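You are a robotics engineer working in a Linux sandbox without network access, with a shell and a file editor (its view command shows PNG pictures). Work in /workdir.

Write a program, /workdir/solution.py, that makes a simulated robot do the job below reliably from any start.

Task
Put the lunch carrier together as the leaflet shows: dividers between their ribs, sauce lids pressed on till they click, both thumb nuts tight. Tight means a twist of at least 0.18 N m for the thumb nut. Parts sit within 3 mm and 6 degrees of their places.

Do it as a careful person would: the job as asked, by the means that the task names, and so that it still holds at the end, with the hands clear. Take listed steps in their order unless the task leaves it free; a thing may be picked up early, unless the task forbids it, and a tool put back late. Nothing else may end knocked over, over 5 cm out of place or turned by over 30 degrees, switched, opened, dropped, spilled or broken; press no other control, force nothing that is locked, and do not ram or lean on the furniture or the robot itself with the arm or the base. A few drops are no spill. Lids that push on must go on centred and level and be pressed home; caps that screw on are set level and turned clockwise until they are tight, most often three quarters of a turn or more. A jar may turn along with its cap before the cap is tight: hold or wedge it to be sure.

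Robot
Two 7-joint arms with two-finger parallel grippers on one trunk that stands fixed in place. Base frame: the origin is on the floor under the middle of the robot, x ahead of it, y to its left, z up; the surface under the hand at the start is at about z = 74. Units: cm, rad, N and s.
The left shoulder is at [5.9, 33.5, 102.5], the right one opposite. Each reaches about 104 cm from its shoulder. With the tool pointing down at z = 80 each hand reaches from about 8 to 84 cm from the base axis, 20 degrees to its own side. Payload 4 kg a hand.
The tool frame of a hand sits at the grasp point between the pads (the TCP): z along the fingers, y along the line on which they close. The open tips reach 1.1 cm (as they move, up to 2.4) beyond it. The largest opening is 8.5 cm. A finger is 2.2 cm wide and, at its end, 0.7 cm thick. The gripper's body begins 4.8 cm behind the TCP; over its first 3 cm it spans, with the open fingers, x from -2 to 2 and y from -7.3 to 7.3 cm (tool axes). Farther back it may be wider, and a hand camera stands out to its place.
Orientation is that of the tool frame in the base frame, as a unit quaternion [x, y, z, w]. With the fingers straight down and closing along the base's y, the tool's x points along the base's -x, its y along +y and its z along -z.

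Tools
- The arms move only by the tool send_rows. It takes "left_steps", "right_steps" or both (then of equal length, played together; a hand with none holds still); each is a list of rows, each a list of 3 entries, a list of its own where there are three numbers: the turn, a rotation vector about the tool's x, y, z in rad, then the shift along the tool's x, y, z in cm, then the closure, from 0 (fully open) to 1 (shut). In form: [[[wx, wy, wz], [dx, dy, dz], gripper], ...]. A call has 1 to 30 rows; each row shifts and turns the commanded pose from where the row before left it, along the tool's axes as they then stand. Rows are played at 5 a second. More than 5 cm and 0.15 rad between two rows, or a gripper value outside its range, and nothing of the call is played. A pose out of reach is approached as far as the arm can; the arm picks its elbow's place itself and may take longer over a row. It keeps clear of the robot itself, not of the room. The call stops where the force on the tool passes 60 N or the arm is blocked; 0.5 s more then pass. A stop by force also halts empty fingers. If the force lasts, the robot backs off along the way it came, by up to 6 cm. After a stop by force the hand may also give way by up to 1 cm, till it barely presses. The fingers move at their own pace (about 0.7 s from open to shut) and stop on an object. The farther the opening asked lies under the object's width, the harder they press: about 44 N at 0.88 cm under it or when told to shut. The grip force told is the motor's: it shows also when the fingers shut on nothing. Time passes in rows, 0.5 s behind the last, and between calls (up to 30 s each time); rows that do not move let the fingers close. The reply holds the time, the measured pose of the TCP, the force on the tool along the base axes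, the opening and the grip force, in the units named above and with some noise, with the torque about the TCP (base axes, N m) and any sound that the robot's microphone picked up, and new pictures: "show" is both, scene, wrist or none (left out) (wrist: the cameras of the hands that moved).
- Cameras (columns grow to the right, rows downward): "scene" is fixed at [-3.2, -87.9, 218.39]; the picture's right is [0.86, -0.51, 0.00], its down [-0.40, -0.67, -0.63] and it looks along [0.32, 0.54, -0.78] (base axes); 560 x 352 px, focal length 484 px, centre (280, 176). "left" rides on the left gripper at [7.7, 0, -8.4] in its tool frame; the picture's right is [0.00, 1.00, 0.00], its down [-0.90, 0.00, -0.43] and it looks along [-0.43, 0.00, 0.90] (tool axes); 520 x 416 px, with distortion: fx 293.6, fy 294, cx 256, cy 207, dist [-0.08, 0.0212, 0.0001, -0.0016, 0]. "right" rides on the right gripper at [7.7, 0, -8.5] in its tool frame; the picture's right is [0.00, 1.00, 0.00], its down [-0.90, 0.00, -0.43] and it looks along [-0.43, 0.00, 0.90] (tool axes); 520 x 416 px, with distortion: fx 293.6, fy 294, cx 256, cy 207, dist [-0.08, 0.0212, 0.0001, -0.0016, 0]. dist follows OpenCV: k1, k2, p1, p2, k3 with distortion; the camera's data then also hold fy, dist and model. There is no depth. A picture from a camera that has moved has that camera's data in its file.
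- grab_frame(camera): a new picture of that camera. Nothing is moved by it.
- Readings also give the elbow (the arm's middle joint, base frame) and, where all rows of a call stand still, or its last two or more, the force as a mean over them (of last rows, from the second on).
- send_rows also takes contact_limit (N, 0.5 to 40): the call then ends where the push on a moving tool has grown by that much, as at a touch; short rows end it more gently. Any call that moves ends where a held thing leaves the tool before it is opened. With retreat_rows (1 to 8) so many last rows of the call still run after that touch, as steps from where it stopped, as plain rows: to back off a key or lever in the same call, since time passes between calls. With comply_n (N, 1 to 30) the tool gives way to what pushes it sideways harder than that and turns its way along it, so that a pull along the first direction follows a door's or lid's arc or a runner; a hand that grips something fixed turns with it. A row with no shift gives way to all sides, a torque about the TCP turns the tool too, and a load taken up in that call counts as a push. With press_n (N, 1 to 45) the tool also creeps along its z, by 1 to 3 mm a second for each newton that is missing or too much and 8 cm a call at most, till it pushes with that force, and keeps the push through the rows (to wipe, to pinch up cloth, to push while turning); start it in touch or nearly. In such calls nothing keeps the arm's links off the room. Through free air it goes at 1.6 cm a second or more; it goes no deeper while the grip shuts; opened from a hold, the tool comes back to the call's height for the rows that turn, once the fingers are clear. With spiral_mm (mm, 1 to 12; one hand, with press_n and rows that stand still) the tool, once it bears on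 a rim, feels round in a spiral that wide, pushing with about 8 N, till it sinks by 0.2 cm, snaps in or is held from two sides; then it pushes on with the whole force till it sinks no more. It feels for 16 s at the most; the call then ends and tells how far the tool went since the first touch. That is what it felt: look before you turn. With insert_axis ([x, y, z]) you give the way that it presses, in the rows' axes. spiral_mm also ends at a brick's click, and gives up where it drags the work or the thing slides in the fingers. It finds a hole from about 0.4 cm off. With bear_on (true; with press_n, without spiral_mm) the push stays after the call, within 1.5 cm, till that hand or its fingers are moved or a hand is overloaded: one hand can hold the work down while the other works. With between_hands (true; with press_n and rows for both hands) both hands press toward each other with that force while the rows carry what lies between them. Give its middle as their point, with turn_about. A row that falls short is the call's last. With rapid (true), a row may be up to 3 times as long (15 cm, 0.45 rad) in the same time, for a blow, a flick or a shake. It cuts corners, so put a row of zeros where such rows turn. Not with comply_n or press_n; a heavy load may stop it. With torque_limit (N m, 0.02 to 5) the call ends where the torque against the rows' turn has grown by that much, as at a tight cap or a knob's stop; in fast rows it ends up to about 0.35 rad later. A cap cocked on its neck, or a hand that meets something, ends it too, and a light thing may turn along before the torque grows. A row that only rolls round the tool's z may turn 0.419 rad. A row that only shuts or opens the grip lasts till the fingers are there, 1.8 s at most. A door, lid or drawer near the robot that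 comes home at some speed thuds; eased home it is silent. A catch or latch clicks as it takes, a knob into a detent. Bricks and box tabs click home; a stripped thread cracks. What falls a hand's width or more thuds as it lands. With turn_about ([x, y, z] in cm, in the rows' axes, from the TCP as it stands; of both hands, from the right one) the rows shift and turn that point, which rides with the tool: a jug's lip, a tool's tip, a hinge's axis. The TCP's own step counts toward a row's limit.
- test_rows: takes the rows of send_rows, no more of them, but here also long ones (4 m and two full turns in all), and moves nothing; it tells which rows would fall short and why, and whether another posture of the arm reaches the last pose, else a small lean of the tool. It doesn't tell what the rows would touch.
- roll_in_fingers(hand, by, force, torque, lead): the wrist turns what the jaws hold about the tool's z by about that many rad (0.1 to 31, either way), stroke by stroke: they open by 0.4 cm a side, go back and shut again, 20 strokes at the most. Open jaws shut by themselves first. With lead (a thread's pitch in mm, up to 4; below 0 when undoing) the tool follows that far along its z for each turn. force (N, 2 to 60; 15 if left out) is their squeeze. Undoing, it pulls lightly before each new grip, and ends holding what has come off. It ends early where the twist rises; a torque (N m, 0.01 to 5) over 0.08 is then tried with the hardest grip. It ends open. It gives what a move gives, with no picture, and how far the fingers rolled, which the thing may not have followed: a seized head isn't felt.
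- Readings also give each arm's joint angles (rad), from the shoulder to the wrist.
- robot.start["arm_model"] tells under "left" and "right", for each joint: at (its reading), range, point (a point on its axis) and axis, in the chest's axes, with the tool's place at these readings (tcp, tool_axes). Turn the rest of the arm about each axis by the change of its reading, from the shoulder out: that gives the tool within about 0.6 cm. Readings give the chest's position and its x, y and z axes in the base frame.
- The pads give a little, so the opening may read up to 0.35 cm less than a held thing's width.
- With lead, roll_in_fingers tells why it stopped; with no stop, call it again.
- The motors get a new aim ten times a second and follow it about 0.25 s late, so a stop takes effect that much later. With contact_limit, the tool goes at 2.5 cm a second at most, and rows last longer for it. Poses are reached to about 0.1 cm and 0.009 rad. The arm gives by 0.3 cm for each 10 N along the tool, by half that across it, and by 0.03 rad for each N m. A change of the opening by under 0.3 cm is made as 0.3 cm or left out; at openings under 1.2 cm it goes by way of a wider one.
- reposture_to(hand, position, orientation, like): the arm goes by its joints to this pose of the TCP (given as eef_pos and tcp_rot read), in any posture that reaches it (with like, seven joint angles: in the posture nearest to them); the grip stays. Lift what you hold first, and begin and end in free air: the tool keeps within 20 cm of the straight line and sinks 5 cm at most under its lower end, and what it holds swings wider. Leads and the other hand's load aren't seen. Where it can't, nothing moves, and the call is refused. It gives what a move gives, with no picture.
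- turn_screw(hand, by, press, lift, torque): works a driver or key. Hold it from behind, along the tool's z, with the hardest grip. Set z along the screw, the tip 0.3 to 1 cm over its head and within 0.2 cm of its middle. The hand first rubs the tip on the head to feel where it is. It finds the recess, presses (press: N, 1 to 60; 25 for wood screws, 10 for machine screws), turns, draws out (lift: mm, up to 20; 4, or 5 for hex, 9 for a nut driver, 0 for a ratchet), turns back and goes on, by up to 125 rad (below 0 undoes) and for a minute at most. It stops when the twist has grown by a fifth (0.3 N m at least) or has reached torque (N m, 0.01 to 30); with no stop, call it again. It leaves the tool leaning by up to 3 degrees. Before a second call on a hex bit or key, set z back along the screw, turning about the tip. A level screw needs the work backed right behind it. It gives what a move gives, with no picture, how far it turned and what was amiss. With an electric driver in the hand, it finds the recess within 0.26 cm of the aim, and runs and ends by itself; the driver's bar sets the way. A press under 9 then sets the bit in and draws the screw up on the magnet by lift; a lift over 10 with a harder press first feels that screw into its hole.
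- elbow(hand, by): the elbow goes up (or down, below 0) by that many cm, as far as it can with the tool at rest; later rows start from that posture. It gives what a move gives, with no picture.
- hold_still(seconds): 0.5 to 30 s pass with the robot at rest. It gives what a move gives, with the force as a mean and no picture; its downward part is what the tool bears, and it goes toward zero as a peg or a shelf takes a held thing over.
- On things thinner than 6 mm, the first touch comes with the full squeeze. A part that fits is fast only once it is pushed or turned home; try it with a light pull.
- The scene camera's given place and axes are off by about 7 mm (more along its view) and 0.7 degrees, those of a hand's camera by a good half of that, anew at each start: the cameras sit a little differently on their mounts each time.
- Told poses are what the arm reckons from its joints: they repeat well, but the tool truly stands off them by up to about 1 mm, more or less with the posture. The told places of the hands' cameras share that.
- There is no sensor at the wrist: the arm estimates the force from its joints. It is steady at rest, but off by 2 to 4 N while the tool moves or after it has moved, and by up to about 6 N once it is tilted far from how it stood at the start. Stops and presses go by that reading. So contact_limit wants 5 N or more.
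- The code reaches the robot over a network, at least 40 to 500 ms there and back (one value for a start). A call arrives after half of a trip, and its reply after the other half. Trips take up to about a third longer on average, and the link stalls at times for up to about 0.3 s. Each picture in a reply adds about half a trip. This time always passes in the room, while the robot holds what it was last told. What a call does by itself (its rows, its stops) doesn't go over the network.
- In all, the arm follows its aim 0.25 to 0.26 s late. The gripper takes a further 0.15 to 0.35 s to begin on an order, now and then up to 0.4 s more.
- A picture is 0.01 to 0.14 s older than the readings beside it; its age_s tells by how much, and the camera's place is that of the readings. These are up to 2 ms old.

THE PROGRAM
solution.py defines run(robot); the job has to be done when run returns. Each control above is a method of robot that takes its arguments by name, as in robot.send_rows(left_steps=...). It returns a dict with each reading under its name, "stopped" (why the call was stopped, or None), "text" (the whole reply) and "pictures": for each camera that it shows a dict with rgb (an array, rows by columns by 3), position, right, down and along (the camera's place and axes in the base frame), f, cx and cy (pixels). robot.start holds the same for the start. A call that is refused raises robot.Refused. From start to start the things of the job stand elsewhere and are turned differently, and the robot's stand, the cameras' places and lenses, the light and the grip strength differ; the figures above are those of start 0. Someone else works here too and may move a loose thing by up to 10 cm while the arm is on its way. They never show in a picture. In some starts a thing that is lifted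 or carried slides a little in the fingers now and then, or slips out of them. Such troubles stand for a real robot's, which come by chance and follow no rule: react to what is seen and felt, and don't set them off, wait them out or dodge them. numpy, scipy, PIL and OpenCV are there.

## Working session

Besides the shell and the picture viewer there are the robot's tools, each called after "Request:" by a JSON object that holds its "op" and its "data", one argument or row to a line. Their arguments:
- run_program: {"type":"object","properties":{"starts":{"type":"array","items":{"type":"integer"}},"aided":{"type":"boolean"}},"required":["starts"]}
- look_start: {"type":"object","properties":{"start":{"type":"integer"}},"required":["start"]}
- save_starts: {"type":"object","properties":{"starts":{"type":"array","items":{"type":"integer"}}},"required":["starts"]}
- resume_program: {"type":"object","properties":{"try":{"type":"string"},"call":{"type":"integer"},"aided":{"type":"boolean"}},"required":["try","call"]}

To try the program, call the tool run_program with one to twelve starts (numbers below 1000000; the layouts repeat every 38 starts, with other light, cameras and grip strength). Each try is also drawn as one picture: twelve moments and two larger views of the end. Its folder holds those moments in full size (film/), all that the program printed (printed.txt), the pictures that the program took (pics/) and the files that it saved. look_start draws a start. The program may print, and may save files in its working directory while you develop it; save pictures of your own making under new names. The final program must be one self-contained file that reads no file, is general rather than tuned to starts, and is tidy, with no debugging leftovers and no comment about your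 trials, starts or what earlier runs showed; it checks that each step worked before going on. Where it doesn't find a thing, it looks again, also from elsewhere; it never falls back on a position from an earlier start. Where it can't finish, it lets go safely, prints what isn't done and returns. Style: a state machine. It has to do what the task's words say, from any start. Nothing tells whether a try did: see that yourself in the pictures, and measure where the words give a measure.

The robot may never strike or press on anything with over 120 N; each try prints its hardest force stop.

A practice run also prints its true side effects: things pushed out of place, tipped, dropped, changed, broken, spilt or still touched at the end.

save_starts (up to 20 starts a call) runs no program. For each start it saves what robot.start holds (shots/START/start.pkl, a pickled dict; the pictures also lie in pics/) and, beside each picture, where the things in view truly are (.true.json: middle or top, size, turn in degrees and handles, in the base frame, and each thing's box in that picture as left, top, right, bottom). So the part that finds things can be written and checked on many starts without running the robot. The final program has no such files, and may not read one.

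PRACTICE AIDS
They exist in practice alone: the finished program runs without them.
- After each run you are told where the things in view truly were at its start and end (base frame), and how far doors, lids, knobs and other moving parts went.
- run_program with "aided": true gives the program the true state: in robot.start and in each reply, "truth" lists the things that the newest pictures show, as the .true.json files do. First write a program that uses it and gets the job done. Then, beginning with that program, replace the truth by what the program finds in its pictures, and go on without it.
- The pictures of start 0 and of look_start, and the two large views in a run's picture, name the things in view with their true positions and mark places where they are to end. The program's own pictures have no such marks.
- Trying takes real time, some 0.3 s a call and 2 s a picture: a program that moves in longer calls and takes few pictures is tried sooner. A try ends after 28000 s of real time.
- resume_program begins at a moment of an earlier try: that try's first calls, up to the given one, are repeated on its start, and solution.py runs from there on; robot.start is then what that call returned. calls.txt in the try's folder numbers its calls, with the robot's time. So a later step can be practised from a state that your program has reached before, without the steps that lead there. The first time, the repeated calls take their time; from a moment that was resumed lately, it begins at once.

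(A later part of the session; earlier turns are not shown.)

```bash
cd /workdir; cat src/f_arm.py src/g_plan.py
```

```text
# ---------------------------------------------------------------- the hand's bulk

DOWN = np.diag([-1.0, 1.0, -1.0])
FULL_GAP = 8.5


def tool_pose(position, yaw, lean=0.0):
    """A tool pointing down, its camera toward the robot at yaw 0.  A lean raises the camera."""
    return pose(position, rot(UP * yaw) @ DOWN @ rot(Y * lean))


def hand_boxes(gap):
    """Lower and upper corners of boxes in the tool frame that enclose one half (y > 0) of the hand."""
    tip, half = tip_reach(gap), gap / 2
    spans = np.array([
        (-1.1, 1.1, half, half + 0.7, tip - 3.75, tip),
        (-0.8, 0.8, half, half + 1.35, tip - 3.75, tip - 0.6),
        (-1.4, 1.4, half, half + 2.5, tip - 5.4, tip - 3.4),
        (-2.0, 2.0, half, half + 3.2, -4.8, tip - 4.9),
        (-2.0, 2.0, -1.0, max(6.4, half + 3.1), -9.0, -4.6),
        (-3.2, 3.2, -1.0, 4.3, -10.0, -7.4),
        (6.3, 9.6, -1.0, 1.2, -11.7, -8.55),
        (5.8, 6.6, -1.0, 0.5, -13.0, -10.4),
        (4.8, 5.8, -1.0, 0.5, -13.0, -10.7),
        (3.4, 4.8, -1.0, 0.5, -13.0, -11.15),
        (-5.35, -3.4, -1.0, 1.6, -12.1, -8.3),
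        (3.5, 6.9, -1.0, 4.5, -16.5, -14.15)])
    return spans[:, 0::2], spans[:, 1::2]


def box_distance(points, low, high):
    beyond = np.maximum(low - points, points - high)
    return np.linalg.norm(np.maximum(beyond, 0), axis=-1) + np.minimum(beyond.max(-1), 0)


def box_corners(low, high):
    """The corners of the hand's boxes on both of its sides, as an array of corners by boxes."""
    corners = np.array([np.where(pick, high, low) for pick in np.ndindex(2, 2, 2)])
    return np.vstack([corners, corners * (1, -1, 1)])


class Obstacles:
    """The parts as clouds of small balls, the table, and the leaflet that leans behind them."""

    def __init__(self, items, back):
        self.balls = np.vstack([apply(T, shape.balls) for shape, T in items] + [np.zeros((0, 3))])
        self.radii = np.hstack([shape.radii for shape, _ in items] + [np.zeros(0)])
        self.back = back

    def with_hand(self, tools, gap):
        """Adds the other hand in each of these poses."""
        corners = box_corners(*hand_boxes(gap)).reshape(-1, 3)
        points = np.vstack([corners, np.outer(np.arange(-35, -10, 2.5), UP)])
        radii = np.where(np.arange(len(points)) < len(corners), 0.3, 4.7)
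        self.balls = np.vstack([self.balls, *(apply(tool, points) for tool in tools)])
        self.radii = np.hstack([self.radii, *(radii for _ in tools)])
        return self

    def clearance(self, tool, gap, load=None):
        """The least distance of the hand, and of a (shape, pose in the hand) load, from anything."""
        low, high = hand_boxes(gap)
        x, _, z = apply(tool, box_corners(low, high)).T
        over_table = z.min(1) - TABLE - np.where(np.arange(len(z)) < 2, -1.0, BOARD)
        least = min((self.back + 0.35 * (z - TABLE) - x).min(), over_table.min())
        near = np.linalg.norm(self.balls[:, :2] - tool[:2, 3], axis=1) < 22
        if near.any():
            local, radii = apply(inv(tool), self.balls[near]), self.radii[near]
            folded = np.column_stack([local[:, 0], np.abs(local[:, 1]), local[:, 2]])
            radial = np.linalg.norm(local[:, :2], axis=1)
            distance = box_distance(folded[:, None], low, high).min(1)
            for radius, z in ((3.6, -10.0), (4.7, -14.2)):
                distance = np.minimum(distance, np.maximum(radial - radius, local[:, 2] - z))
            if load:
                distance = np.minimum(distance, box_distance(apply(inv(load[1]), local), *load[0].box))
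            least = min(least, (distance - radii).min())
        return float(least)


# ---------------------------------------------------------------- moving an arm

class Setback(Exception):
    """A step did not go as it should."""


class Arm:
    """One arm: its latest readings, where it can go, and straight moves made of rows."""
    STRETCH, WRIST = 73.0, 31.0

    def __init__(self, robot, name):
        self.robot, self.name, self.side = robot, name, 1 if name == "left" else -1
        chest = pose(robot.start["chest position"], np.transpose(robot.start["chest axes"]))
        self.shoulder = apply(chest, (5.9, 33.5 * self.side, 0.0))
        self.camera = Camera(robot.start["pictures"][name])
        self.parking = tool_pose((40, 46 * self.side, 106), self.side * 60 * DEG)
        self.asked, self.heard = FULL_GAP, ""
        self.read(robot.start)

    def read(self, reply):
        self.reply, self.stopped = reply, reply.get("stopped")
        turn = Rotation.from_quat(reply[self.name + "_tcp_rot"]).as_matrix()
        self.tool = pose(reply[self.name + "_eef_pos"], turn)
        self.gap = max(0.0, reply[self.name + "_finger_gap"])
        self.force = np.array(reply[self.name + "_wrist_force"])
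        self.torque = np.array(reply[self.name + "_ft_torque"])
        self.heard += str(reply.get("heard") or "")

    def span(self, T):
        """From the shoulder to the wrist."""
        return T[:3, 3] - self.WRIST * T[:3, 2] - self.shoulder

    def azimuth(self, T):
        span = self.span(T)
        return math.atan2(span[1], span[0])

    def attitude(self, T):
        """The tool's swing away from straight down, and its yaw as the last joint counts it."""
        axis = np.cross(-UP, T[:3, 2])
        swing = unit(axis) * math.atan2(np.linalg.norm(axis), -T[2, 2])
        middle = self.azimuth(T) + self.side * 165 * DEG
        return swing, middle + wrap(yaw_of(rot(-swing) @ T[:3, :3] @ DOWN) - middle)

    def reaches(self, T, spare=0.0):
        span, wound = self.span(T), self.side * (self.attitude(T)[1] - self.azimuth(T))
        length = np.linalg.norm(span)
        if not (30 < length < self.STRETCH - spare and 8 * DEG < wound < 320 * DEG):
            return False
        bend = math.acos((length ** 2 + 31.4 ** 2 - 42.1 ** 2) / (2 * 31.4 * length))
        rise = math.asin(span[2] / length) - 0.8 * bend
        forearm = heading(self.azimuth(T)) * math.cos(rise) + UP * math.sin(rise)
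        return forearm @ T[:3, 2] > math.cos(112 * DEG)

    def drawn_in(self, T):
        """T, brought toward the shoulder at the same height if it lies too far out."""
        span = self.span(T)
        excess = np.linalg.norm(span[:2]) - math.sqrt(max((self.STRETCH - 0.3) ** 2 - span[2] ** 2, 400))
        return moved(T, -heading(self.azimuth(T)) * max(excess, 0.0))

    def between(self, A, B, shares):
        """Poses on the way from A to B that keep the last joint inside its range."""
        (swing_a, yaw_a), (swing_b, yaw_b) = self.attitude(A), self.attitude(B)
        return [pose(A[:3, 3] + s * (B - A)[:3, 3],
                     rot(swing_a + s * (swing_b - swing_a)) @ rot(UP * (yaw_a + s * (yaw_b - yaw_a))) @ DOWN)
                for s in shares]

    def effort(self, A, B, shift, turn):
        """How many steps of the given size lead from A to B."""
        (swing_a, yaw_a), (swing_b, yaw_b) = self.attitude(A), self.attitude(B)
        angle = math.hypot(np.linalg.norm(swing_b - swing_a), yaw_b - yaw_a)
        return max(np.linalg.norm((B - A)[:3, 3]) / shift, angle / turn)

    def rows(self, targets, pace):
        """Rows from the present pose through the targets, easing in and out of each."""
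        rows, start = [], self.tool
        for target in targets:
            effort = self.effort(start, target, pace, 0.125)
            steps = np.ones(max(1, math.ceil(effort)))
            if effort * pace > 3:
                steps = np.hstack([0.25, 0.6, steps[1:], 0.6, 0.25])
            poses = [start] + self.between(start, target, np.cumsum(steps) / steps.sum())
            for A, B in zip(poses, poses[1:]):
                step = inv(A) @ B
                rows.append([rotvec(step).tolist(), step[:3, 3].tolist(), self.closure])
            start = target
        return rows

    def rest(self, count=1):
        return [[[0.0] * 3, [0.0] * 3, self.closure]] * count

    def roll(self, angle, step):
        """Rows that turn the tool about its own axis."""
        count = max(1, math.ceil(abs(angle) / step))
        return [[[0.0, 0.0, angle / count], [0.0] * 3, self.closure]] * count

    def regrip(self, opening, angle, advance=0.0):
        """Rows that open the fingers, turn and advance the tool along its own axis and shut them again."""
        self.asked = opening
        rows = self.rest() + self.roll(angle, 0.33) + [[[0.0] * 3, [0.0, 0.0, advance], self.closure]]
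        self.asked = 0.0
        return rows + self.rest()

    def send(self, rows, show=None, **options):
        """Plays the rows.  True if nothing stopped them."""
        for first in range(0, len(rows), 30):
            if show and first + 30 >= len(rows):
                options["show"] = show
            self.read(self.robot.send_rows(**{self.name + "_steps": rows[first:first + 30]}, **options))
            if "left the tool" in (self.stopped or ""):
                raise Setback("it slipped out of the fingers")
            if self.stopped:
                break
        return not self.stopped

    def is_at(self, T):
        return np.linalg.norm((self.tool - T)[:3, 3]) < 0.8 and np.linalg.norm(rotvec(inv(self.tool) @ T)) < 0.06

    def move(self, *targets, pace=4.5):
        """A move through free air."""
        for _ in range(2):
            if not self.send(self.rows(targets, pace)):
                raise Setback(f"the {self.name} hand met something on its way")
            if self.is_at(targets[-1]):
                return
            log("  short", (self.tool - targets[-1])[:3, 3], self.reply["text"][:300])  #dbg
            targets = targets[-1:]
            if np.linalg.norm((self.tool - targets[0])[:3, 3]) > 3:
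                break
        raise Setback(f"the {self.name} arm fell short")

    def feel(self, target, limit=7, pace=0.5):
        """A slow move that ends at a touch.  True if it got through."""
        for _ in range(4):
            before = self.tool
            if self.send(self.rows([target], pace), contact_limit=limit):
                return True
            if np.linalg.norm((self.tool - before)[:3, 3]) < 0.2:
                break
        return False

    def settle(self, target, tolerance=0.04):
        """Goes to the target and corrects what friction in the joints leaves over.  False at a touch."""
        for _ in range(5):
            error = (self.tool - target)[:3, 3]
            if math.hypot(*error[:2]) < tolerance and abs(error[2]) < 0.15 \
                    and np.linalg.norm(rotvec(inv(self.tool) @ target)) < 0.006:
                break
            if not self.feel(moved(target, 0.25 * error * (np.linalg.norm(error) < 0.3)), 10):
                return False
        return True

    def unwind(self, T):
        """Goes to T in the plain posture: elbow up, and the last joint as `attitude` counts it."""
        wound = self.side * (self.attitude(T)[1] - self.azimuth(T))
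        like = [-self.side * self.azimuth(T) - 0.1, 0.3, -0.4, 1.6, 0.1, 1.3, math.pi - wound]
        try:
            self.read(self.robot.reposture_to(hand=self.name, position=T[:3, 3].tolist(), like=like,
                                              orientation=Rotation.from_matrix(T[:3, :3]).as_quat().tolist()))
        except self.robot.Refused as refusal:  #dbg
            log("REFUSED", refusal)  #dbg
        except self.robot.Refused:
            pass
        self.move(T)

    @property
    def closure(self):
        return float(np.clip(1 - self.asked / FULL_GAP, 0, 1))

    def grip(self, gap):
        self.asked = gap
        self.send(self.rest(2))

    @property
    def holding(self):
        return self.gap > self.asked + 0.13 and self.reply[self.name + "_grasp_force"] > 4

    def look(self):
        """A picture from where the hand stands."""
        self.send(self.rest(), show="wrist")
        view = view_of(self.camera, self.reply["pictures"][self.name], self.tool[:3, 3], self.gap)
        self.tool = view.tool
        record(self, view)  #dbg
        return view


# ---------------------------------------------------------------- grips, seats and ways

class Grip:
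    """How a kind of part is held: its width there, the openings before and after, the places
    (x, y, z, yaw) of the finger tips on it and the tool's leans, the preferred ones first.

    The places are given in the frame `basis` of the part, and the tips go `beyond` them.
    """

    def __init__(self, width, opening, release, places, squeeze=0.0, over_floor=False,
                 leans=(0, 5, 10, 15, 22), beyond=0.0, basis=level()):
        self.width, self.opening, self.release, self.places = width, opening, release, places
        self.squeeze, self.over_floor, self.leans, self.beyond, self.basis = squeeze, over_floor, leans, beyond, basis

    def grasps(self):
        """Poses of the tool in the part's frame, each with a cost."""
        for lean in dict.fromkeys(sign * lean for lean in self.leans for sign in (-1, 1)):
            lift = 1.1 * abs(math.sin(lean * DEG)) * self.over_floor
            for k, (x, y, z, yaw) in enumerate(self.places):
                tips = self.basis @ tool_pose((x, y, z + lift), yaw * DEG, lean * DEG)
                yield tips @ level(z=self.beyond - tip_reach(self.width)), abs(abs(lean) - self.leans[0]) / 4 + 0.3 * k


def on_wall(angle, yaw):
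    return (*(5.15 * heading((90 + angle) * DEG))[:2], 3.3, angle + yaw)


ON_ITS_FACE = pose(UP * DIVIDER_TOP / 2, rot(X * 90 * DEG))
GRIPS = dict(
    frame=Grip(0.76, 3.0, 2.8, [(ROD_X, 0, 15.8, 90), (ROD_X, 0, 15.8, -90)]),
    pot=Grip(0.4, 2.6, 1.4, [on_wall(angle, yaw) for angle in (0, 20, -20) for yaw in (0, 180)]),
    divider=Grip(0.29, 1.8, 1.3, [(-1.5, 0, z, 0) for z in (1.4, 1.8, 2.2)]),
    lid=Grip(1.97, 3.8, 2.9, [(0, 0, 0.5, 0)], over_floor=True),
    cup=Grip(0.7, 1.9, 1.4, [(0, 1.63, 0.8, 0), (0, 1.63, 0.8, 180)], over_floor=True),
    cap=Grip(4.15, 5.8, 4.7, [(0.3, 0, 0.3, 0), (-0.3, 0, 0.3, 0)], squeeze=3.6, over_floor=True),
    bar=Grip(1.52, 3.6, 2.6, [(0, 0, 2.8, 0)]),
    nut=Grip(2.45, 4.4, 3.4, [(0, 0, 0.4, 0)], over_floor=True))

# A part on its side is taken with the tool leaning one way and stood up with it leaning the other way.
# A divider that lies flat is taken by its edges and passed to the other hand.
RIGHTING = (48, 56, 38, 65, 30, 74)
SIDE_GRIPS = dict(
    pot=Grip(0.5, 2.6, 1.8, [on_wall(angle, 0) for angle in (0, 20, -20, 40, -40, 60, -60)], leans=RIGHTING),
    cup=Grip(3.96, 6.0, 5.4, [(0, 0, 1.5, 0)], squeeze=3.4, leans=RIGHTING, beyond=0.6),
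    bar=Grip(6.18, 8.2, 8.2, [(0, 0, 1.9, 90)], leans=RIGHTING),
    nut=Grip(2.45, 4.4, 3.6, [(0, 0, 1.1, 0)], leans=RIGHTING, beyond=0.25),
    divider=Grip(DIVIDER_TOP, 4.8, 4.8, [(3.2, 0, -0.25, 0)], leans=(0, 6), basis=ON_ITS_FACE))

SWING = 50 * DEG


def turns(kind):
    """The turns about its own axis that leave a part of this kind as it is."""
    return [level(yaw=angle * DEG) for angle in range(0, 360, 15 if kind in ROUND else 180)]


class Seat:
    """Where a part is to be let go: on a base part, or on the table if there is none.

    The part first meets its base `entry` cm higher up.  At a loose seat it is left to drop the rest.
    A part that is screwed on is turned by `swing` to either side.
    """

    def __init__(self, base, offset, entry, cost=0.0, loose=False, swing=0.0):
        self.base, self.offset, self.entry, self.cost, self.loose, self.swing = base, offset, entry, cost, loose, swing

    @property
    def goal(self):
        if self.base is None:
            return self.offset
        height = self.offset[2, 3] + self.entry
        return level(*apply(self.base.T, UP * height) - UP * height, yaw_of(self.base.T)) @ self.offset


def best_end(arm, obstacles, kind, seats, grasp, gap, start, least=0.1):
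    """Cost, seat and turn for the best way to have the part at one of the seats with this grasp."""
    best = None
    for seat, turn in itertools.product(seats, turns(kind)):
        T = seat.goal @ turn
        rise = max(seat.entry + 2, TABLE + ROD_TOP + 1.5 - T[2, 3] if seat.base else 0)
        cost = seat.cost + 0.3 * arm.effort(start, T @ grasp, 100, 1.0)
        tools = [T @ level(yaw=angle) @ grasp for angle in {-seat.swing, 0.0, seat.swing}]
        if tipped(T):
            _, roll, rake = tools[0][2, :3]
            if abs(roll) > 0.45 or rake > -0.3:
                continue
            cost += 10 * abs(roll)
        if (best and cost > best[0]) or not all(map(arm.reaches, [*tools, lifted(T, rise) @ grasp])):
            continue
        tools += [lifted(T, h) @ grasp for h in (0.7, 1.5, 3, 5, 7.5, 10, 13)]
        room = min(obstacles.clearance(tool, gap) for tool in tools)
        cost += 0.5 / min(max(room, 0.1), 2.0) + 30 * max(0.1 - room, 0)
        if room > least and (best is None or cost < best[0]):
            best = cost, seat, turn
    return best


class Task:
    """Taking one part to one of its seats, with the arm and the grasp that suit best."""

    def __init__(self, scene, arms, part, seats):
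        self.part, self.seats = part, seats
        self.grip = SIDE_GRIPS[part.kind] if tipped(part.T) and part.kind in SIDE_GRIPS else GRIPS[part.kind]
        self.cost, self.arm, self.grasp = math.inf, None, None
        self.gripped, self.held, self.seat, self.turn, self.misses = None, None, None, None, 0
        obstacles, lying = scene.obstacles(part), [Seat(None, part.T, 2.0)]
        for (grasp, cost), arm in itertools.product(self.grip.grasps(), arms):
            cost += 0.05 * np.linalg.norm(part.T[:2, 3] - arm.shoulder[:2])
            if cost > self.cost or (part.kind == "nut" and seats[0].base and grasp[2, 2] > -0.999):
                continue
            pick = best_end(arm, obstacles, part.kind, lying, grasp, self.grip.opening, arm.parking)
            drop = pick and best_end(arm, obstacles, part.kind, seats, grasp, self.grip.release,
                                     part.T @ pick[2] @ grasp)
            if drop and cost + pick[0] + drop[0] < self.cost:
                self.cost, self.arm, self.grasp = cost + pick[0] + drop[0], arm, pick[2] @ grasp

    @property
    def load(self):
        return self.part.shape, self.held

    def tool_at(self, height):
        """The tool's pose when the held part is this high over its seat."""
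        return self.seat.goal @ self.turn @ level(z=height) @ inv(self.held)

    def height(self):
        """How high the held part is over its seat."""
        return (inv(self.seat.goal) @ self.arm.tool @ self.held)[2, 3]


def over_nut(arm, obstacles, nut):
    """The upright pose from which the arm can turn a nut on its rod to both sides."""
    grasp, seat = next(GRIPS["nut"].grasps())[0], Seat(None, nut.T, 0.3, swing=SWING)
    end = best_end(arm, obstacles, "nut", [seat], grasp, GRIPS["nut"].release, arm.tool)
    if end is None:
        raise Setback("the nut cannot be reached")
    return nut.T @ end[2] @ grasp


def brace(arm, obstacles, other_hand, nut):
    """The leaning pose in which the arm can hold a nut with the most room round the hand."""
    best = None
    for yaw, lean in itertools.product(range(0, 360, 15), (-35, -25, 25, 35)):
        tool = tool_pose(nut.T[:3, 3] + UP, yaw * DEG, lean * DEG) @ level(z=1.1 - tip_reach(GRIPS["nut"].width))
        if arm.reaches(tool, 0.5) and arm.reaches(raised(tool, 5)):
            room = min(min(5 * obstacles.clearance(T, 4.0), other_hand.clearance(T, 4.0))
                       for T in (tool, raised(tool, 2.5), raised(tool, 5)))
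            merit = min(room, 3.0) - 0.1 * arm.effort(arm.tool, tool, 100, 1.0)
            if room > 0.2 and (best is None or merit > best[0]):
                best = merit, tool
    if best is None:
        raise Setback("the other hand cannot hold the carrier")
    log("  brace", best[0], desc(best[1] @ pose(matrix=DOWN)))  #dbg
    return best[1]


def hang(tool, load):
    """How far the finger tips or the load reach below the TCP."""
    if load is None:
        return 2.5
    return max(2.5, tool[2, 3] - apply(tool @ load[1], load[0].balls)[:, 2].min())


def flight(arm, obstacles, start, target, load, floor):
    """The two ends of the lowest clear level way from over the start to over the target."""
    lowest = max(start[2, 3], target[2, 3], floor + max(hang(start, load), hang(target, load)))
    for height in np.arange(lowest, lowest + 40):
        A, B = (arm.drawn_in(raised(T, height - T[2, 3])) for T in (start, target))
        way = arm.between(A, B, np.linspace(0, 1, math.ceil(arm.effort(A, B, 1.5, 0.15)) + 2))
        if all(obstacles.clearance(T, max(arm.gap, arm.asked), load) > 1.2 for T in way):
            return A, B
    raise Setback("there is no clear way")


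def plumb(arm, T, over):
    """A stop between T and a pose over it that keeps the way upright as long as the arm reaches."""
    heights = [h for h in np.arange(over[2, 3] - T[2, 3], 0, -0.5) if arm.reaches(raised(T, h))]
    return [raised(T, heights[0])] if heights and apart(T, over) > 0.2 else []


def way(arm, obstacles, start, target, load, floor):
    """The stops on the way to the target: up, across and down."""
    A, B = flight(arm, obstacles, start, target, load, floor)
    stops = [start, *plumb(arm, start, A), A, B, *plumb(arm, target, B)]
    return [T for before, T in zip(stops, stops[1:])
            if min(arm.effort(before, T, 0.3, 0.02), arm.effort(T, target, 0.3, 0.02)) > 1] + [target]


def low_way(scene, arm, part, target, load):
    """The stops for carrying a part to the carrier: low and round other things, and up only beside it."""
    obstacles, carrier, best = scene.obstacles(part), scene.of("frame")[0].T, None
    floor, radius = TABLE + 4, 9.5 + part.shape.box[1, 0]
    if apart(part.T, carrier) > radius:
        for angle in np.arange(-105, 106, 21) * DEG:
            foot = level(*(carrier[:3, 3] + radius * heading(angle))[:2], floor)
            foot = moved(target, foot[:3, 3] - (target @ load[1])[:3, 3])
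            if arm.reaches(foot) and arm.reaches(raised(foot, target[2, 3] - foot[2, 3])):
                end = flight(arm, obstacles, arm.tool, foot, load, floor)[1]
                cost = end[2, 3] + 0.2 * apart(arm.tool, foot)
                if best is None or cost < best[0]:
                    best = cost, end
    if best is None or best[1][2, 3] > target[2, 3] - 3:
        return way(arm, obstacles, arm.tool, target, load, floor)
    return way(arm, obstacles, arm.tool, best[1], load, floor) + way(arm, obstacles, best[1], target, load, floor)


def vantage(scene, arm, part, over, task=None):
    """A pose near the given one from which the camera learns the most about a part."""
    carried = [task.part] if task else []
    obstacles, others = scene.obstacles(*carried), scene.near(part.T, part, *carried)
    gap = max(arm.gap, arm.asked)

    def knowledge(tool):
        spot = Viewpoint(arm.camera, tool, gap, [(task.part.shape, tool @ task.held)] if task else [])
        J = Trace(spot, part.shape, part.T, others).motion(part.T[:3, 3] + UP * part.shape.box[1, 2])
        return J.T @ J

    known, best = knowledge(over) + np.diag([1, 1, 100, 1e4, 1e4, 10]), None
    clear = max(0.0, TABLE + ROD_TOP + 1.5 + hang(over, task and task.load) - over[2, 3]) * part.built
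    for x, y, z in itertools.product((-6, -3, 0, 3, 6), (-8, -4, 0, 4, 8), (0.5, 3.5)):
        tool = arm.drawn_in(raised(over, clear + z) @ level(x, y))
        if arm.reaches(tool) and obstacles.clearance(tool, gap, task and task.load) > 1.2:
            doubt = np.diag(np.linalg.inv(known + knowledge(tool)))
            cost = (doubt @ (1, 1, 0.3, 0, 0, 40 * (part.kind not in ROUND))) * (1 + math.hypot(x, y) / 30)
            if best is None or cost < best[0]:
                best = cost, tool
    return best[1] if best else arm.drawn_in(raised(over, clear + 3))
```

```bash
cd /workdir; sed -n 1,330p src/h_job.py
```

```text
# ---------------------------------------------------------------- the job

LEAFLET = [("pot", "blue"), ("divider", None), ("lid", None), ("pot", "white"), ("divider", None), ("lid", None),
           ("pot", "red"), ("cup", "yellow"), ("cup", "orange"), ("cap", "yellow"), ("cap", "orange"),
           ("lid", None), ("bar", None), ("nut", None), ("nut", None)]
TIER, LID_SINK, CAP_SINK, BAR_PLATE = 5.78, 1.34, 0.52, 0.37
SITE_YAWS = np.array([-45, -60, -75]) * DEG
MEETING = (48.0, 0.0, 104.0)
PITCH, FREE_THREAD, SLACK = 0.125, 0.63, 0.06
FIRM, TIGHT, CAGE = 0.2, 0.3, 3.1
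PATIENCE = 8


class Job:
    """The state machine.  Each state is a method that returns the next state, or None at the end."""

    def __init__(self, robot):
        self.robot, self.scene = robot, Scene()
        self.arms = [Arm(robot, name) for name in HANDS]
        self.done, self.task, self.site = [], None, None
        self.setbacks, self.rounds, self.tight = 0, 0, False

    def run(self, state):
        while state:
            log("STATE", state.__name__, self.task and self.task.part, max(arm.reply["time_s"] for arm in self.arms))  #dbg
            checkpoint(self, state.__name__)  #dbg
            try:
                state = state()
            except (Setback, self.robot.Refused) as setback:
                self.setbacks += 1
                print(f"Setback with the {self.task.part if self.task else 'carrier'}: {setback}")
                log("SETBACK", setback)  #dbg
                state = None if state == self.give_up else self.recover if self.setbacks < PATIENCE else self.give_up

    # ------------------------------------------------------------ helpers

    @property
    def frame(self):
        return self.scene.of("frame")[0]

    def latest(self, kind, colour=None):
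        return [part for part in self.done if part.kind == kind and colour in (None, part.colour)][-1]

    def seats(self, kind, colour):
        """The seats of the next part, as the leaflet shows it."""
        count = sum(part.kind == kind for part in self.done)
        if kind == "pot":
            z = FRAME_FLOOR + count * TIER
            return [Seat(self.frame, level(z=z), ROD_TOP - z - EAR_TOP + 0.2)]
        pot, top = self.latest("pot"), FRAME_FLOOR + 3 * TIER
        if kind == "divider":
            leaning = [level(z=RIB_TOP - 0.2) @ pose(matrix=rot(X * roll * DEG)) @ level(z=-1.4) for roll in (-4.5, 4.5)]
            return [Seat(pot, level(z=POT_FLOOR), RIB_TOP - POT_FLOOR), *(Seat(pot, T, 1.6, 3.0, True) for T in leaning)]
        if kind == "lid":
            return [Seat(pot, level(z=POT_TOP - LID_SINK), 1.4)]
        if kind == "cup":
            return [Seat(pot, level(RING_X * (2 * count - 1), 0, POT_FLOOR), 0.5)]
        if kind == "cap":
            return [Seat(self.latest("cup", colour), level(z=CUP_TOP - CAP_SINK), 0.6)]
        if kind == "bar":
            return [Seat(self.frame, level(z=top), ROD_TOP - top + 0.1)]
        z = top + BAR_PLATE + SLACK
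        return [Seat(self.frame, level(ROD_X * (2 * count - 1), 0, z), ROD_TOP - z, swing=SWING)]

    def spare_seats(self, part, arm):
        """Flat places clear of the other things and near the arm, the best first."""
        others = [other for other in self.scene.parts if other is not part]
        balls = np.vstack([apply(other.T, other.shape.balls[::4])[:, :2] for other in others])
        spots, size = [], part.shape.box[1, 0]
        for T, flat in self.scene.flat_spots(part.shape, [0] if part.kind in ROUND else np.arange(4) * 45 * DEG):
            foot = apply(T, part.shape.balls[::6])[:, None, :2]
            room = min(np.linalg.norm(foot - balls, axis=2).min(), np.linalg.norm(T[:2, 3] - balls, axis=1).min(),
                       apart(T, self.site) - 9 - size)
            if room > 1.5 and all(apart(T, other.T) > other.shape.box[1, 1] for other in others):
                reach = np.linalg.norm(T[:2, 3] - arm.shoulder[:2])
                spots.append((0.3 * max(reach, 58) + 0.05 * apart(T, part.T) - min(room, 5) - min(flat - size, 2), T))
        spots.sort(key=lambda spot: spot[0])
        chosen = []
        for _, T in spots:
            if len(chosen) < 12 and all(apart(T, other.goal) > 4 for other in chosen):
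                chosen.append(Seat(None, T, BOARD + 0.6))
        return chosen

    def choose_site(self):
        """A flat place for the carrier with little in the way, where each arm reaches its middle and one rod."""
        def cost(spot):
            T, flat = spot
            shoulders = np.array([arm.shoulder for arm in self.arms])
            middle, rods = (np.linalg.norm((apply(T, np.outer((-x, x), X)) - shoulders)[:, :2], axis=1).max()
                            for x in (0, ROD_X))
            crowd = sum(1.5 + (part.kind != "cup") * 8 for part in self.in_the_way(T))
            return max(middle, 62) + 2 * max(rods, 66.3) - 0.5 * min(flat, 11) - 4 * yaw_of(T) + crowd
        spots = list(self.scene.flat_spots(self.frame.shape, SITE_YAWS))
        return min(spots, key=cost)[0] if spots else self.frame.T

    def in_the_way(self, site):
        return [part for part in self.scene.parts if part is not self.frame and apart(part.T, site) < 16
                and box_distance(apply(inv(site), apply(part.T, part.shape.balls)), *self.frame.shape.box).min() < 0.8]

    def travel(self, arm, target, floor=TABLE + 7.5):
        """Takes the empty hand to the target, with the other arm out of the way."""
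        for other in self.arms:
            if other is not arm and not other.is_at(other.parking):
                other.move(*way(other, self.scene.obstacles(), other.tool, other.parking, None, TABLE + 7.5))
        arm.move(*way(arm, self.scene.obstacles(), arm.tool, target, None, floor))

    def look_holding(self, task):
        """A picture with the part in the hand, from which its place between the fingers is renewed."""
        arm, part = task.arm, task.part
        view = arm.look()
        if not arm.holding:
            raise Setback("it is not in the fingers")
        part.T = view.tool @ task.held
        others = self.scene.near(part.T, part)
        if task.grip is GRIPS["divider"]:
            held = find_held_divider(view, task.gripped, others)
        else:
            held = find_held(view, part.kind, task.gripped, others)
        if held is None:
            raise Setback("it has moved in the fingers")
        log("  held", part, (held - task.held)[:3, 3], rotvec(held @ inv(task.held)) / DEG, arm.gap)  #dbg
        if np.abs(apply(held, part.shape.box) - apply(task.gripped, part.shape.box)).max() > 0.25:
            task.gripped = held
        part.T, task.held = view.tool @ held, held
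        view.load = [(part.shape, part.T)]
        return view

    def fit_base(self, base, views, reach, *without):
        """Renews the pose of a built part, and with it that of the whole carrier.  True if it is seen."""
        # A cup, and the rods' tips over the bar, are too small to be found without the part round them.
        spread = 1.0
        for guide in [part for part in self.done if (base.kind, part.kind) in (("cup", "pot"), ("frame", "bar"))][-1:]:
            if not self.fit_base(guide, views, reach, *without):
                return False
            reach, spread = (0.15, 0.1) if guide.kind == "bar" else (min(reach, 0.4), 1.0)
        before = base.T
        fit = self.scene.refit(base, views, reach, (spread, 0.15, 0.006, 0.1 * spread), *without)
        if fit.support() <= SEEN or any(map(fit.lacks, RODS)):
            log("  rods", [fit.support(rod) for rod in RODS])  #dbg
            base.T = before
            return False
        if base.kind != "cup":
            self.scene.carry_along(before, base.T, base)
        return True

    def look_round(self, arm, centre, radius, height, task=None):
        """Pictures of a place from several sides."""
        views = []
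        for turn in (60, 150, 240):
            yaw = arm.azimuth(tool_pose(centre, 0)) + arm.side * turn * DEG
            tool = arm.drawn_in(tool_pose((*(centre - radius * heading(yaw))[:2], height), yaw))
            obstacles = self.scene.obstacles(*([task.part] if task else []))
            if arm.reaches(tool) and obstacles.clearance(tool, FULL_GAP, task and task.load) > 1.2:
                if task:
                    arm.move(*way(arm, obstacles, arm.tool, tool, task.load, TABLE + 7.5))
                else:
                    self.travel(arm, tool)
                views.append(self.look_holding(task) if task else arm.look())
        return views

    def back_out(self, arm, height):
        arm.move(arm.drawn_in(raised(arm.tool, height)), pace=2)

    def sits(self, part, seat):
        """True if a part of the carrier is at the seat, as far as the pictures can tell."""
        error = inv(seat.goal) @ part.T
        offset = apply(error, part.shape.box.mean(0)) - part.shape.box.mean(0)
        offset[0] *= part.kind != "divider"  # the ribs hide its ends, and the pot's wall leaves it no room that way
        turned = 0 if part.kind in ROUND else abs(wrap(yaw_of(error), math.pi))
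        log("  rel", offset, "tilt", tilt_of(error) / DEG, "yaw", turned / DEG)  #dbg
        if seat.base is None:
            return part is self.frame and np.linalg.norm(offset) < 1.5 and turned < 10 * DEG and tilt_of(error) < 1.5 * DEG
        return np.linalg.norm(offset) < 0.4 and max(tilt_of(error), turned) < 6 * DEG

    def accept(self, part, seat):
        if part.kind in ROUND:
            part.T = level(*part.T[:3, 3], yaw_of(seat.goal))
        part.built, self.setbacks = True, 0
        if seat.base:
            self.done.append(part)

    def is_seated(self, part, views):
        """True if the pictures show the sought part at or close to its seat.  If it sits well, it is accepted."""
        for seat in self.task.seats[:1]:
            if apart(part.T, seat.goal) < 8:
                fit = polish(views, part.shape, seat.goal, self.scene.near(seat.goal, part))
                log("  at seat?", desc(fit.T), fit.support())  #dbg
                if fit.support() > (SEEN if part.kind == "nut" else FOUND):
                    part.T, part.lost = fit.T, False
                    if self.sits(part, seat):
                        self.accept(part, seat)
        return not part.lost

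    def roles(self):
        """The hand and the nut that hold the carrier in this round, and the hand and the nut that turn."""
        pairs = list(zip(self.arms, sorted(self.scene.of("nut"), key=lambda nut: -nut.T[1, 3])))
        return pairs[::-1] if self.rounds % 2 else pairs

    def free_hands(self):
        """Opens the hands that are at the nuts and lifts them off, the upright one first."""
        for arm in sorted(self.arms, key=lambda arm: arm.tool[2, 2]):
            if apart(arm.tool, self.frame.T) < 10 and arm.tool[2, 3] < TABLE + ROD_TOP + 5:
                arm.grip(GRIPS["nut"].opening)
                self.back_out(arm, 6)

    # ------------------------------------------------------------ states

    def survey(self):
        """Looks over the table, tunes the cameras and finds all parts."""
        scene, views = self.scene, {arm: [] for arm in self.arms}
        for arm in self.arms:
            arm.grip(FULL_GAP)
            arm.move(arm.drawn_in(raised(arm.tool, max(0.0, 106 - arm.tool[2, 3]))))
            arm.unwind(arm.parking)
        for forward, outward in ((0, 0), (-8, 10), (5, -8)):
            for arm in self.arms:
                for x, y, yaw, lean in ((60, 35, 35, -3), (62, 29, 105, 3), (61, 31, 200, 12), (64, 24, 280, 3), (60, 9, 300, 0)):
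                    tool = arm.drawn_in(tool_pose((x + forward, 10 + (y + outward) * arm.side, 101), arm.side * yaw * DEG, lean * DEG))
                    if arm.reaches(tool):
                        arm.move(tool)
                        views[arm].append(arm.look())
                arm.move(arm.parking)
            fingers = {arm: finger_view(views[arm]) for arm in self.arms}
            for arm in self.arms:
                calibrate_on_fingers(fingers[arm])
            for kinds, least in ((("frame", "pot", "lid"), 0.25), (STOCK, FOUND)):
                scene.take_stock(sum(views.values(), []), kinds, least)
                for arm in self.arms:
                    calibrate_on_parts(fingers[arm], views[arm], [(part.shape, part.T) for part in scene.parts])
                    log("mount", arm.camera.mount[:3, 3] - MOUNT[:3, 3], rotvec(arm.camera.mount @ inv(MOUNT)) / DEG)  #dbg
            if not scene.missing():
                scene.settle_stock()
                self.site = self.choose_site()
                log("site", desc(self.site), [f"{p} {desc(p.T)}" for p in scene.parts])  #dbg
                return self.choose
        print("Not found:", ", ".join(scene.missing()))
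        return self.give_up

    def choose(self):
        """Decides which part is to be moved next, by which arm and how."""
        scene, frame, self.task = self.scene, self.frame, None
        if len(self.done) == len(LEAFLET):
            return self.finish if self.tight else self.steady
        if frame.built:
            kind, colour = LEAFLET[len(self.done)]
            parts = [part for part in scene.of(kind) if part.colour == colour and not part.built]
            parts, seats = [part for part in parts if part.fallen] or parts, self.seats(kind, colour)
        elif self.in_the_way(self.site):
            parts, seats = self.in_the_way(self.site)[:1], []
        else:
            parts, seats = [frame], [Seat(None, self.site, BOARD + 0.6)]
        tasks = [Task(scene, self.arms, part, seats) for part in parts if seats and not tipped(part.T)]
        if not any(task.arm for task in tasks):
            tasks = [self.relay(part, seats) for part in parts]
        self.task = task = min(filter(None, tasks), key=lambda task: task.cost, default=Task(scene, [], parts[0], seats))
        if task.arm is None:
            raise Setback("there is no way to take it to its place")
        log("== ", task.part, task.arm.name, task.cost, desc(task.grasp @ pose(matrix=DOWN)), "to", desc(task.seats[0].goal))  #dbg
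        return self.fetch

    def relay(self, part, seats):
        """A task that puts the part on a free place, from which it can be taken on to the seats."""
        if part.kind == "divider" and tipped(part.T):
            return Task(self.scene, self.arms, part, [Seat(None, part.T, 2.0)])
        for arm in sorted(self.arms, key=lambda arm: np.linalg.norm(self.site[:2, 3] - arm.shoulder[:2])):
            for spare in self.spare_seats(part, arm):
                task, lying = Task(self.scene, self.arms, part, [spare]), part.T
                part.T = spare.goal
                onward = task.arm and (not seats or Task(self.scene, [arm], part, seats).arm)
                part.T = lying
                if onward:
                    return task
        return None

    def fetch(self):
        """Goes to the part and makes sure of where it lies."""
        arm, part = self.task.arm, self.task.part
        planned, tool = part.T, part.T @ self.task.grasp
        arm.asked = FULL_GAP
        over = arm.drawn_in(raised(tool, 6 if part.kind == "frame" else 8))
        self.travel(arm, vantage(self.scene, arm, part, raised(over, 2)))
        views = [arm.look()]
        self.scene.review(views, part)
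        if self.scene.refit(part, views, 1.0, (1, 0.3, 0.03, 0.1)).support() > SEEN:
            self.travel(arm, over)
            views.append(arm.look())
            fit = self.scene.refit(part, views, 0.6, (1, 0.3, 0.05, 0.1))
            if fit.support() > FOUND and Fit(views[1:], part.shape, part.T, (0.1, 0.1, 0.01, 0.01)).support() > SEEN:
                if tilt_of(part.T) < 3.5 * DEG:
                    part.T = level(*part.T[:3, 3], yaw_of(part.T))
                same = apart(part.T, planned) < 1 and np.linalg.norm(rotvec(part.T @ inv(planned))) < 7 * DEG
                return self.grasp if same else self.choose
        part.lost = True
        if self.scene.locate(part, views[-1:], 12, False):
            return self.choose
        raise Setback("it is not where it was")

    def grasp(self):
        """Takes hold of the part and lifts it clear."""
        task = self.task
        arm, part, tool = task.arm, task.part, task.part.T @ task.grasp
        before = lifted(part.T, min(3.5, part.shape.box[1, 2] + 0.8)) @ task.grasp
        if part.kind == "frame":
            before = raised(tool, 4.6)
        arm.asked = task.grip.opening
        arm.move(before, pace=2.5)
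        arm.settle(before, 0.1)
        view, others = arm.look(), self.scene.near(part.T, part)
        fit = Fit([view], part.shape, part.T, (0.15, 0.1, 0.02, 0.02), others)
        log("  last look", (fit.T - part.T)[:3, 3], fit.support(), len(fit.trust))  #dbg
        if len(fit.trust) > 20 and fit.support() < 0.25:
            raise Setback("it has been moved")
        if not arm.feel(tool, 8, 0.8) and np.linalg.norm((arm.tool - tool)[:3, 3]) > 0.35:
            raise Setback("the fingers met something")
        arm.grip(task.grip.squeeze)
        log("  at grasp", (arm.tool - tool)[:3, 3], "gap", arm.gap, arm.reply[arm.name + "_grasp_force"])  #dbg
        if not arm.holding or abs(arm.gap - task.grip.width) > 0.5:
            raise Setback("the fingers did not close on it")
        task.held = inv(arm.tool) @ part.T
        task.held[1, 3] = inv(task.grasp)[1, 3]
        task.gripped, arm.heard = task.held, ""
        self.back_out(arm, 2.3 if part.kind == "frame" else 3.5)
        self.look_holding(task)
        return self.carry

    def carry(self):
        """Brings the held part right over its seat."""
        task, scene = self.task, self.scene
```

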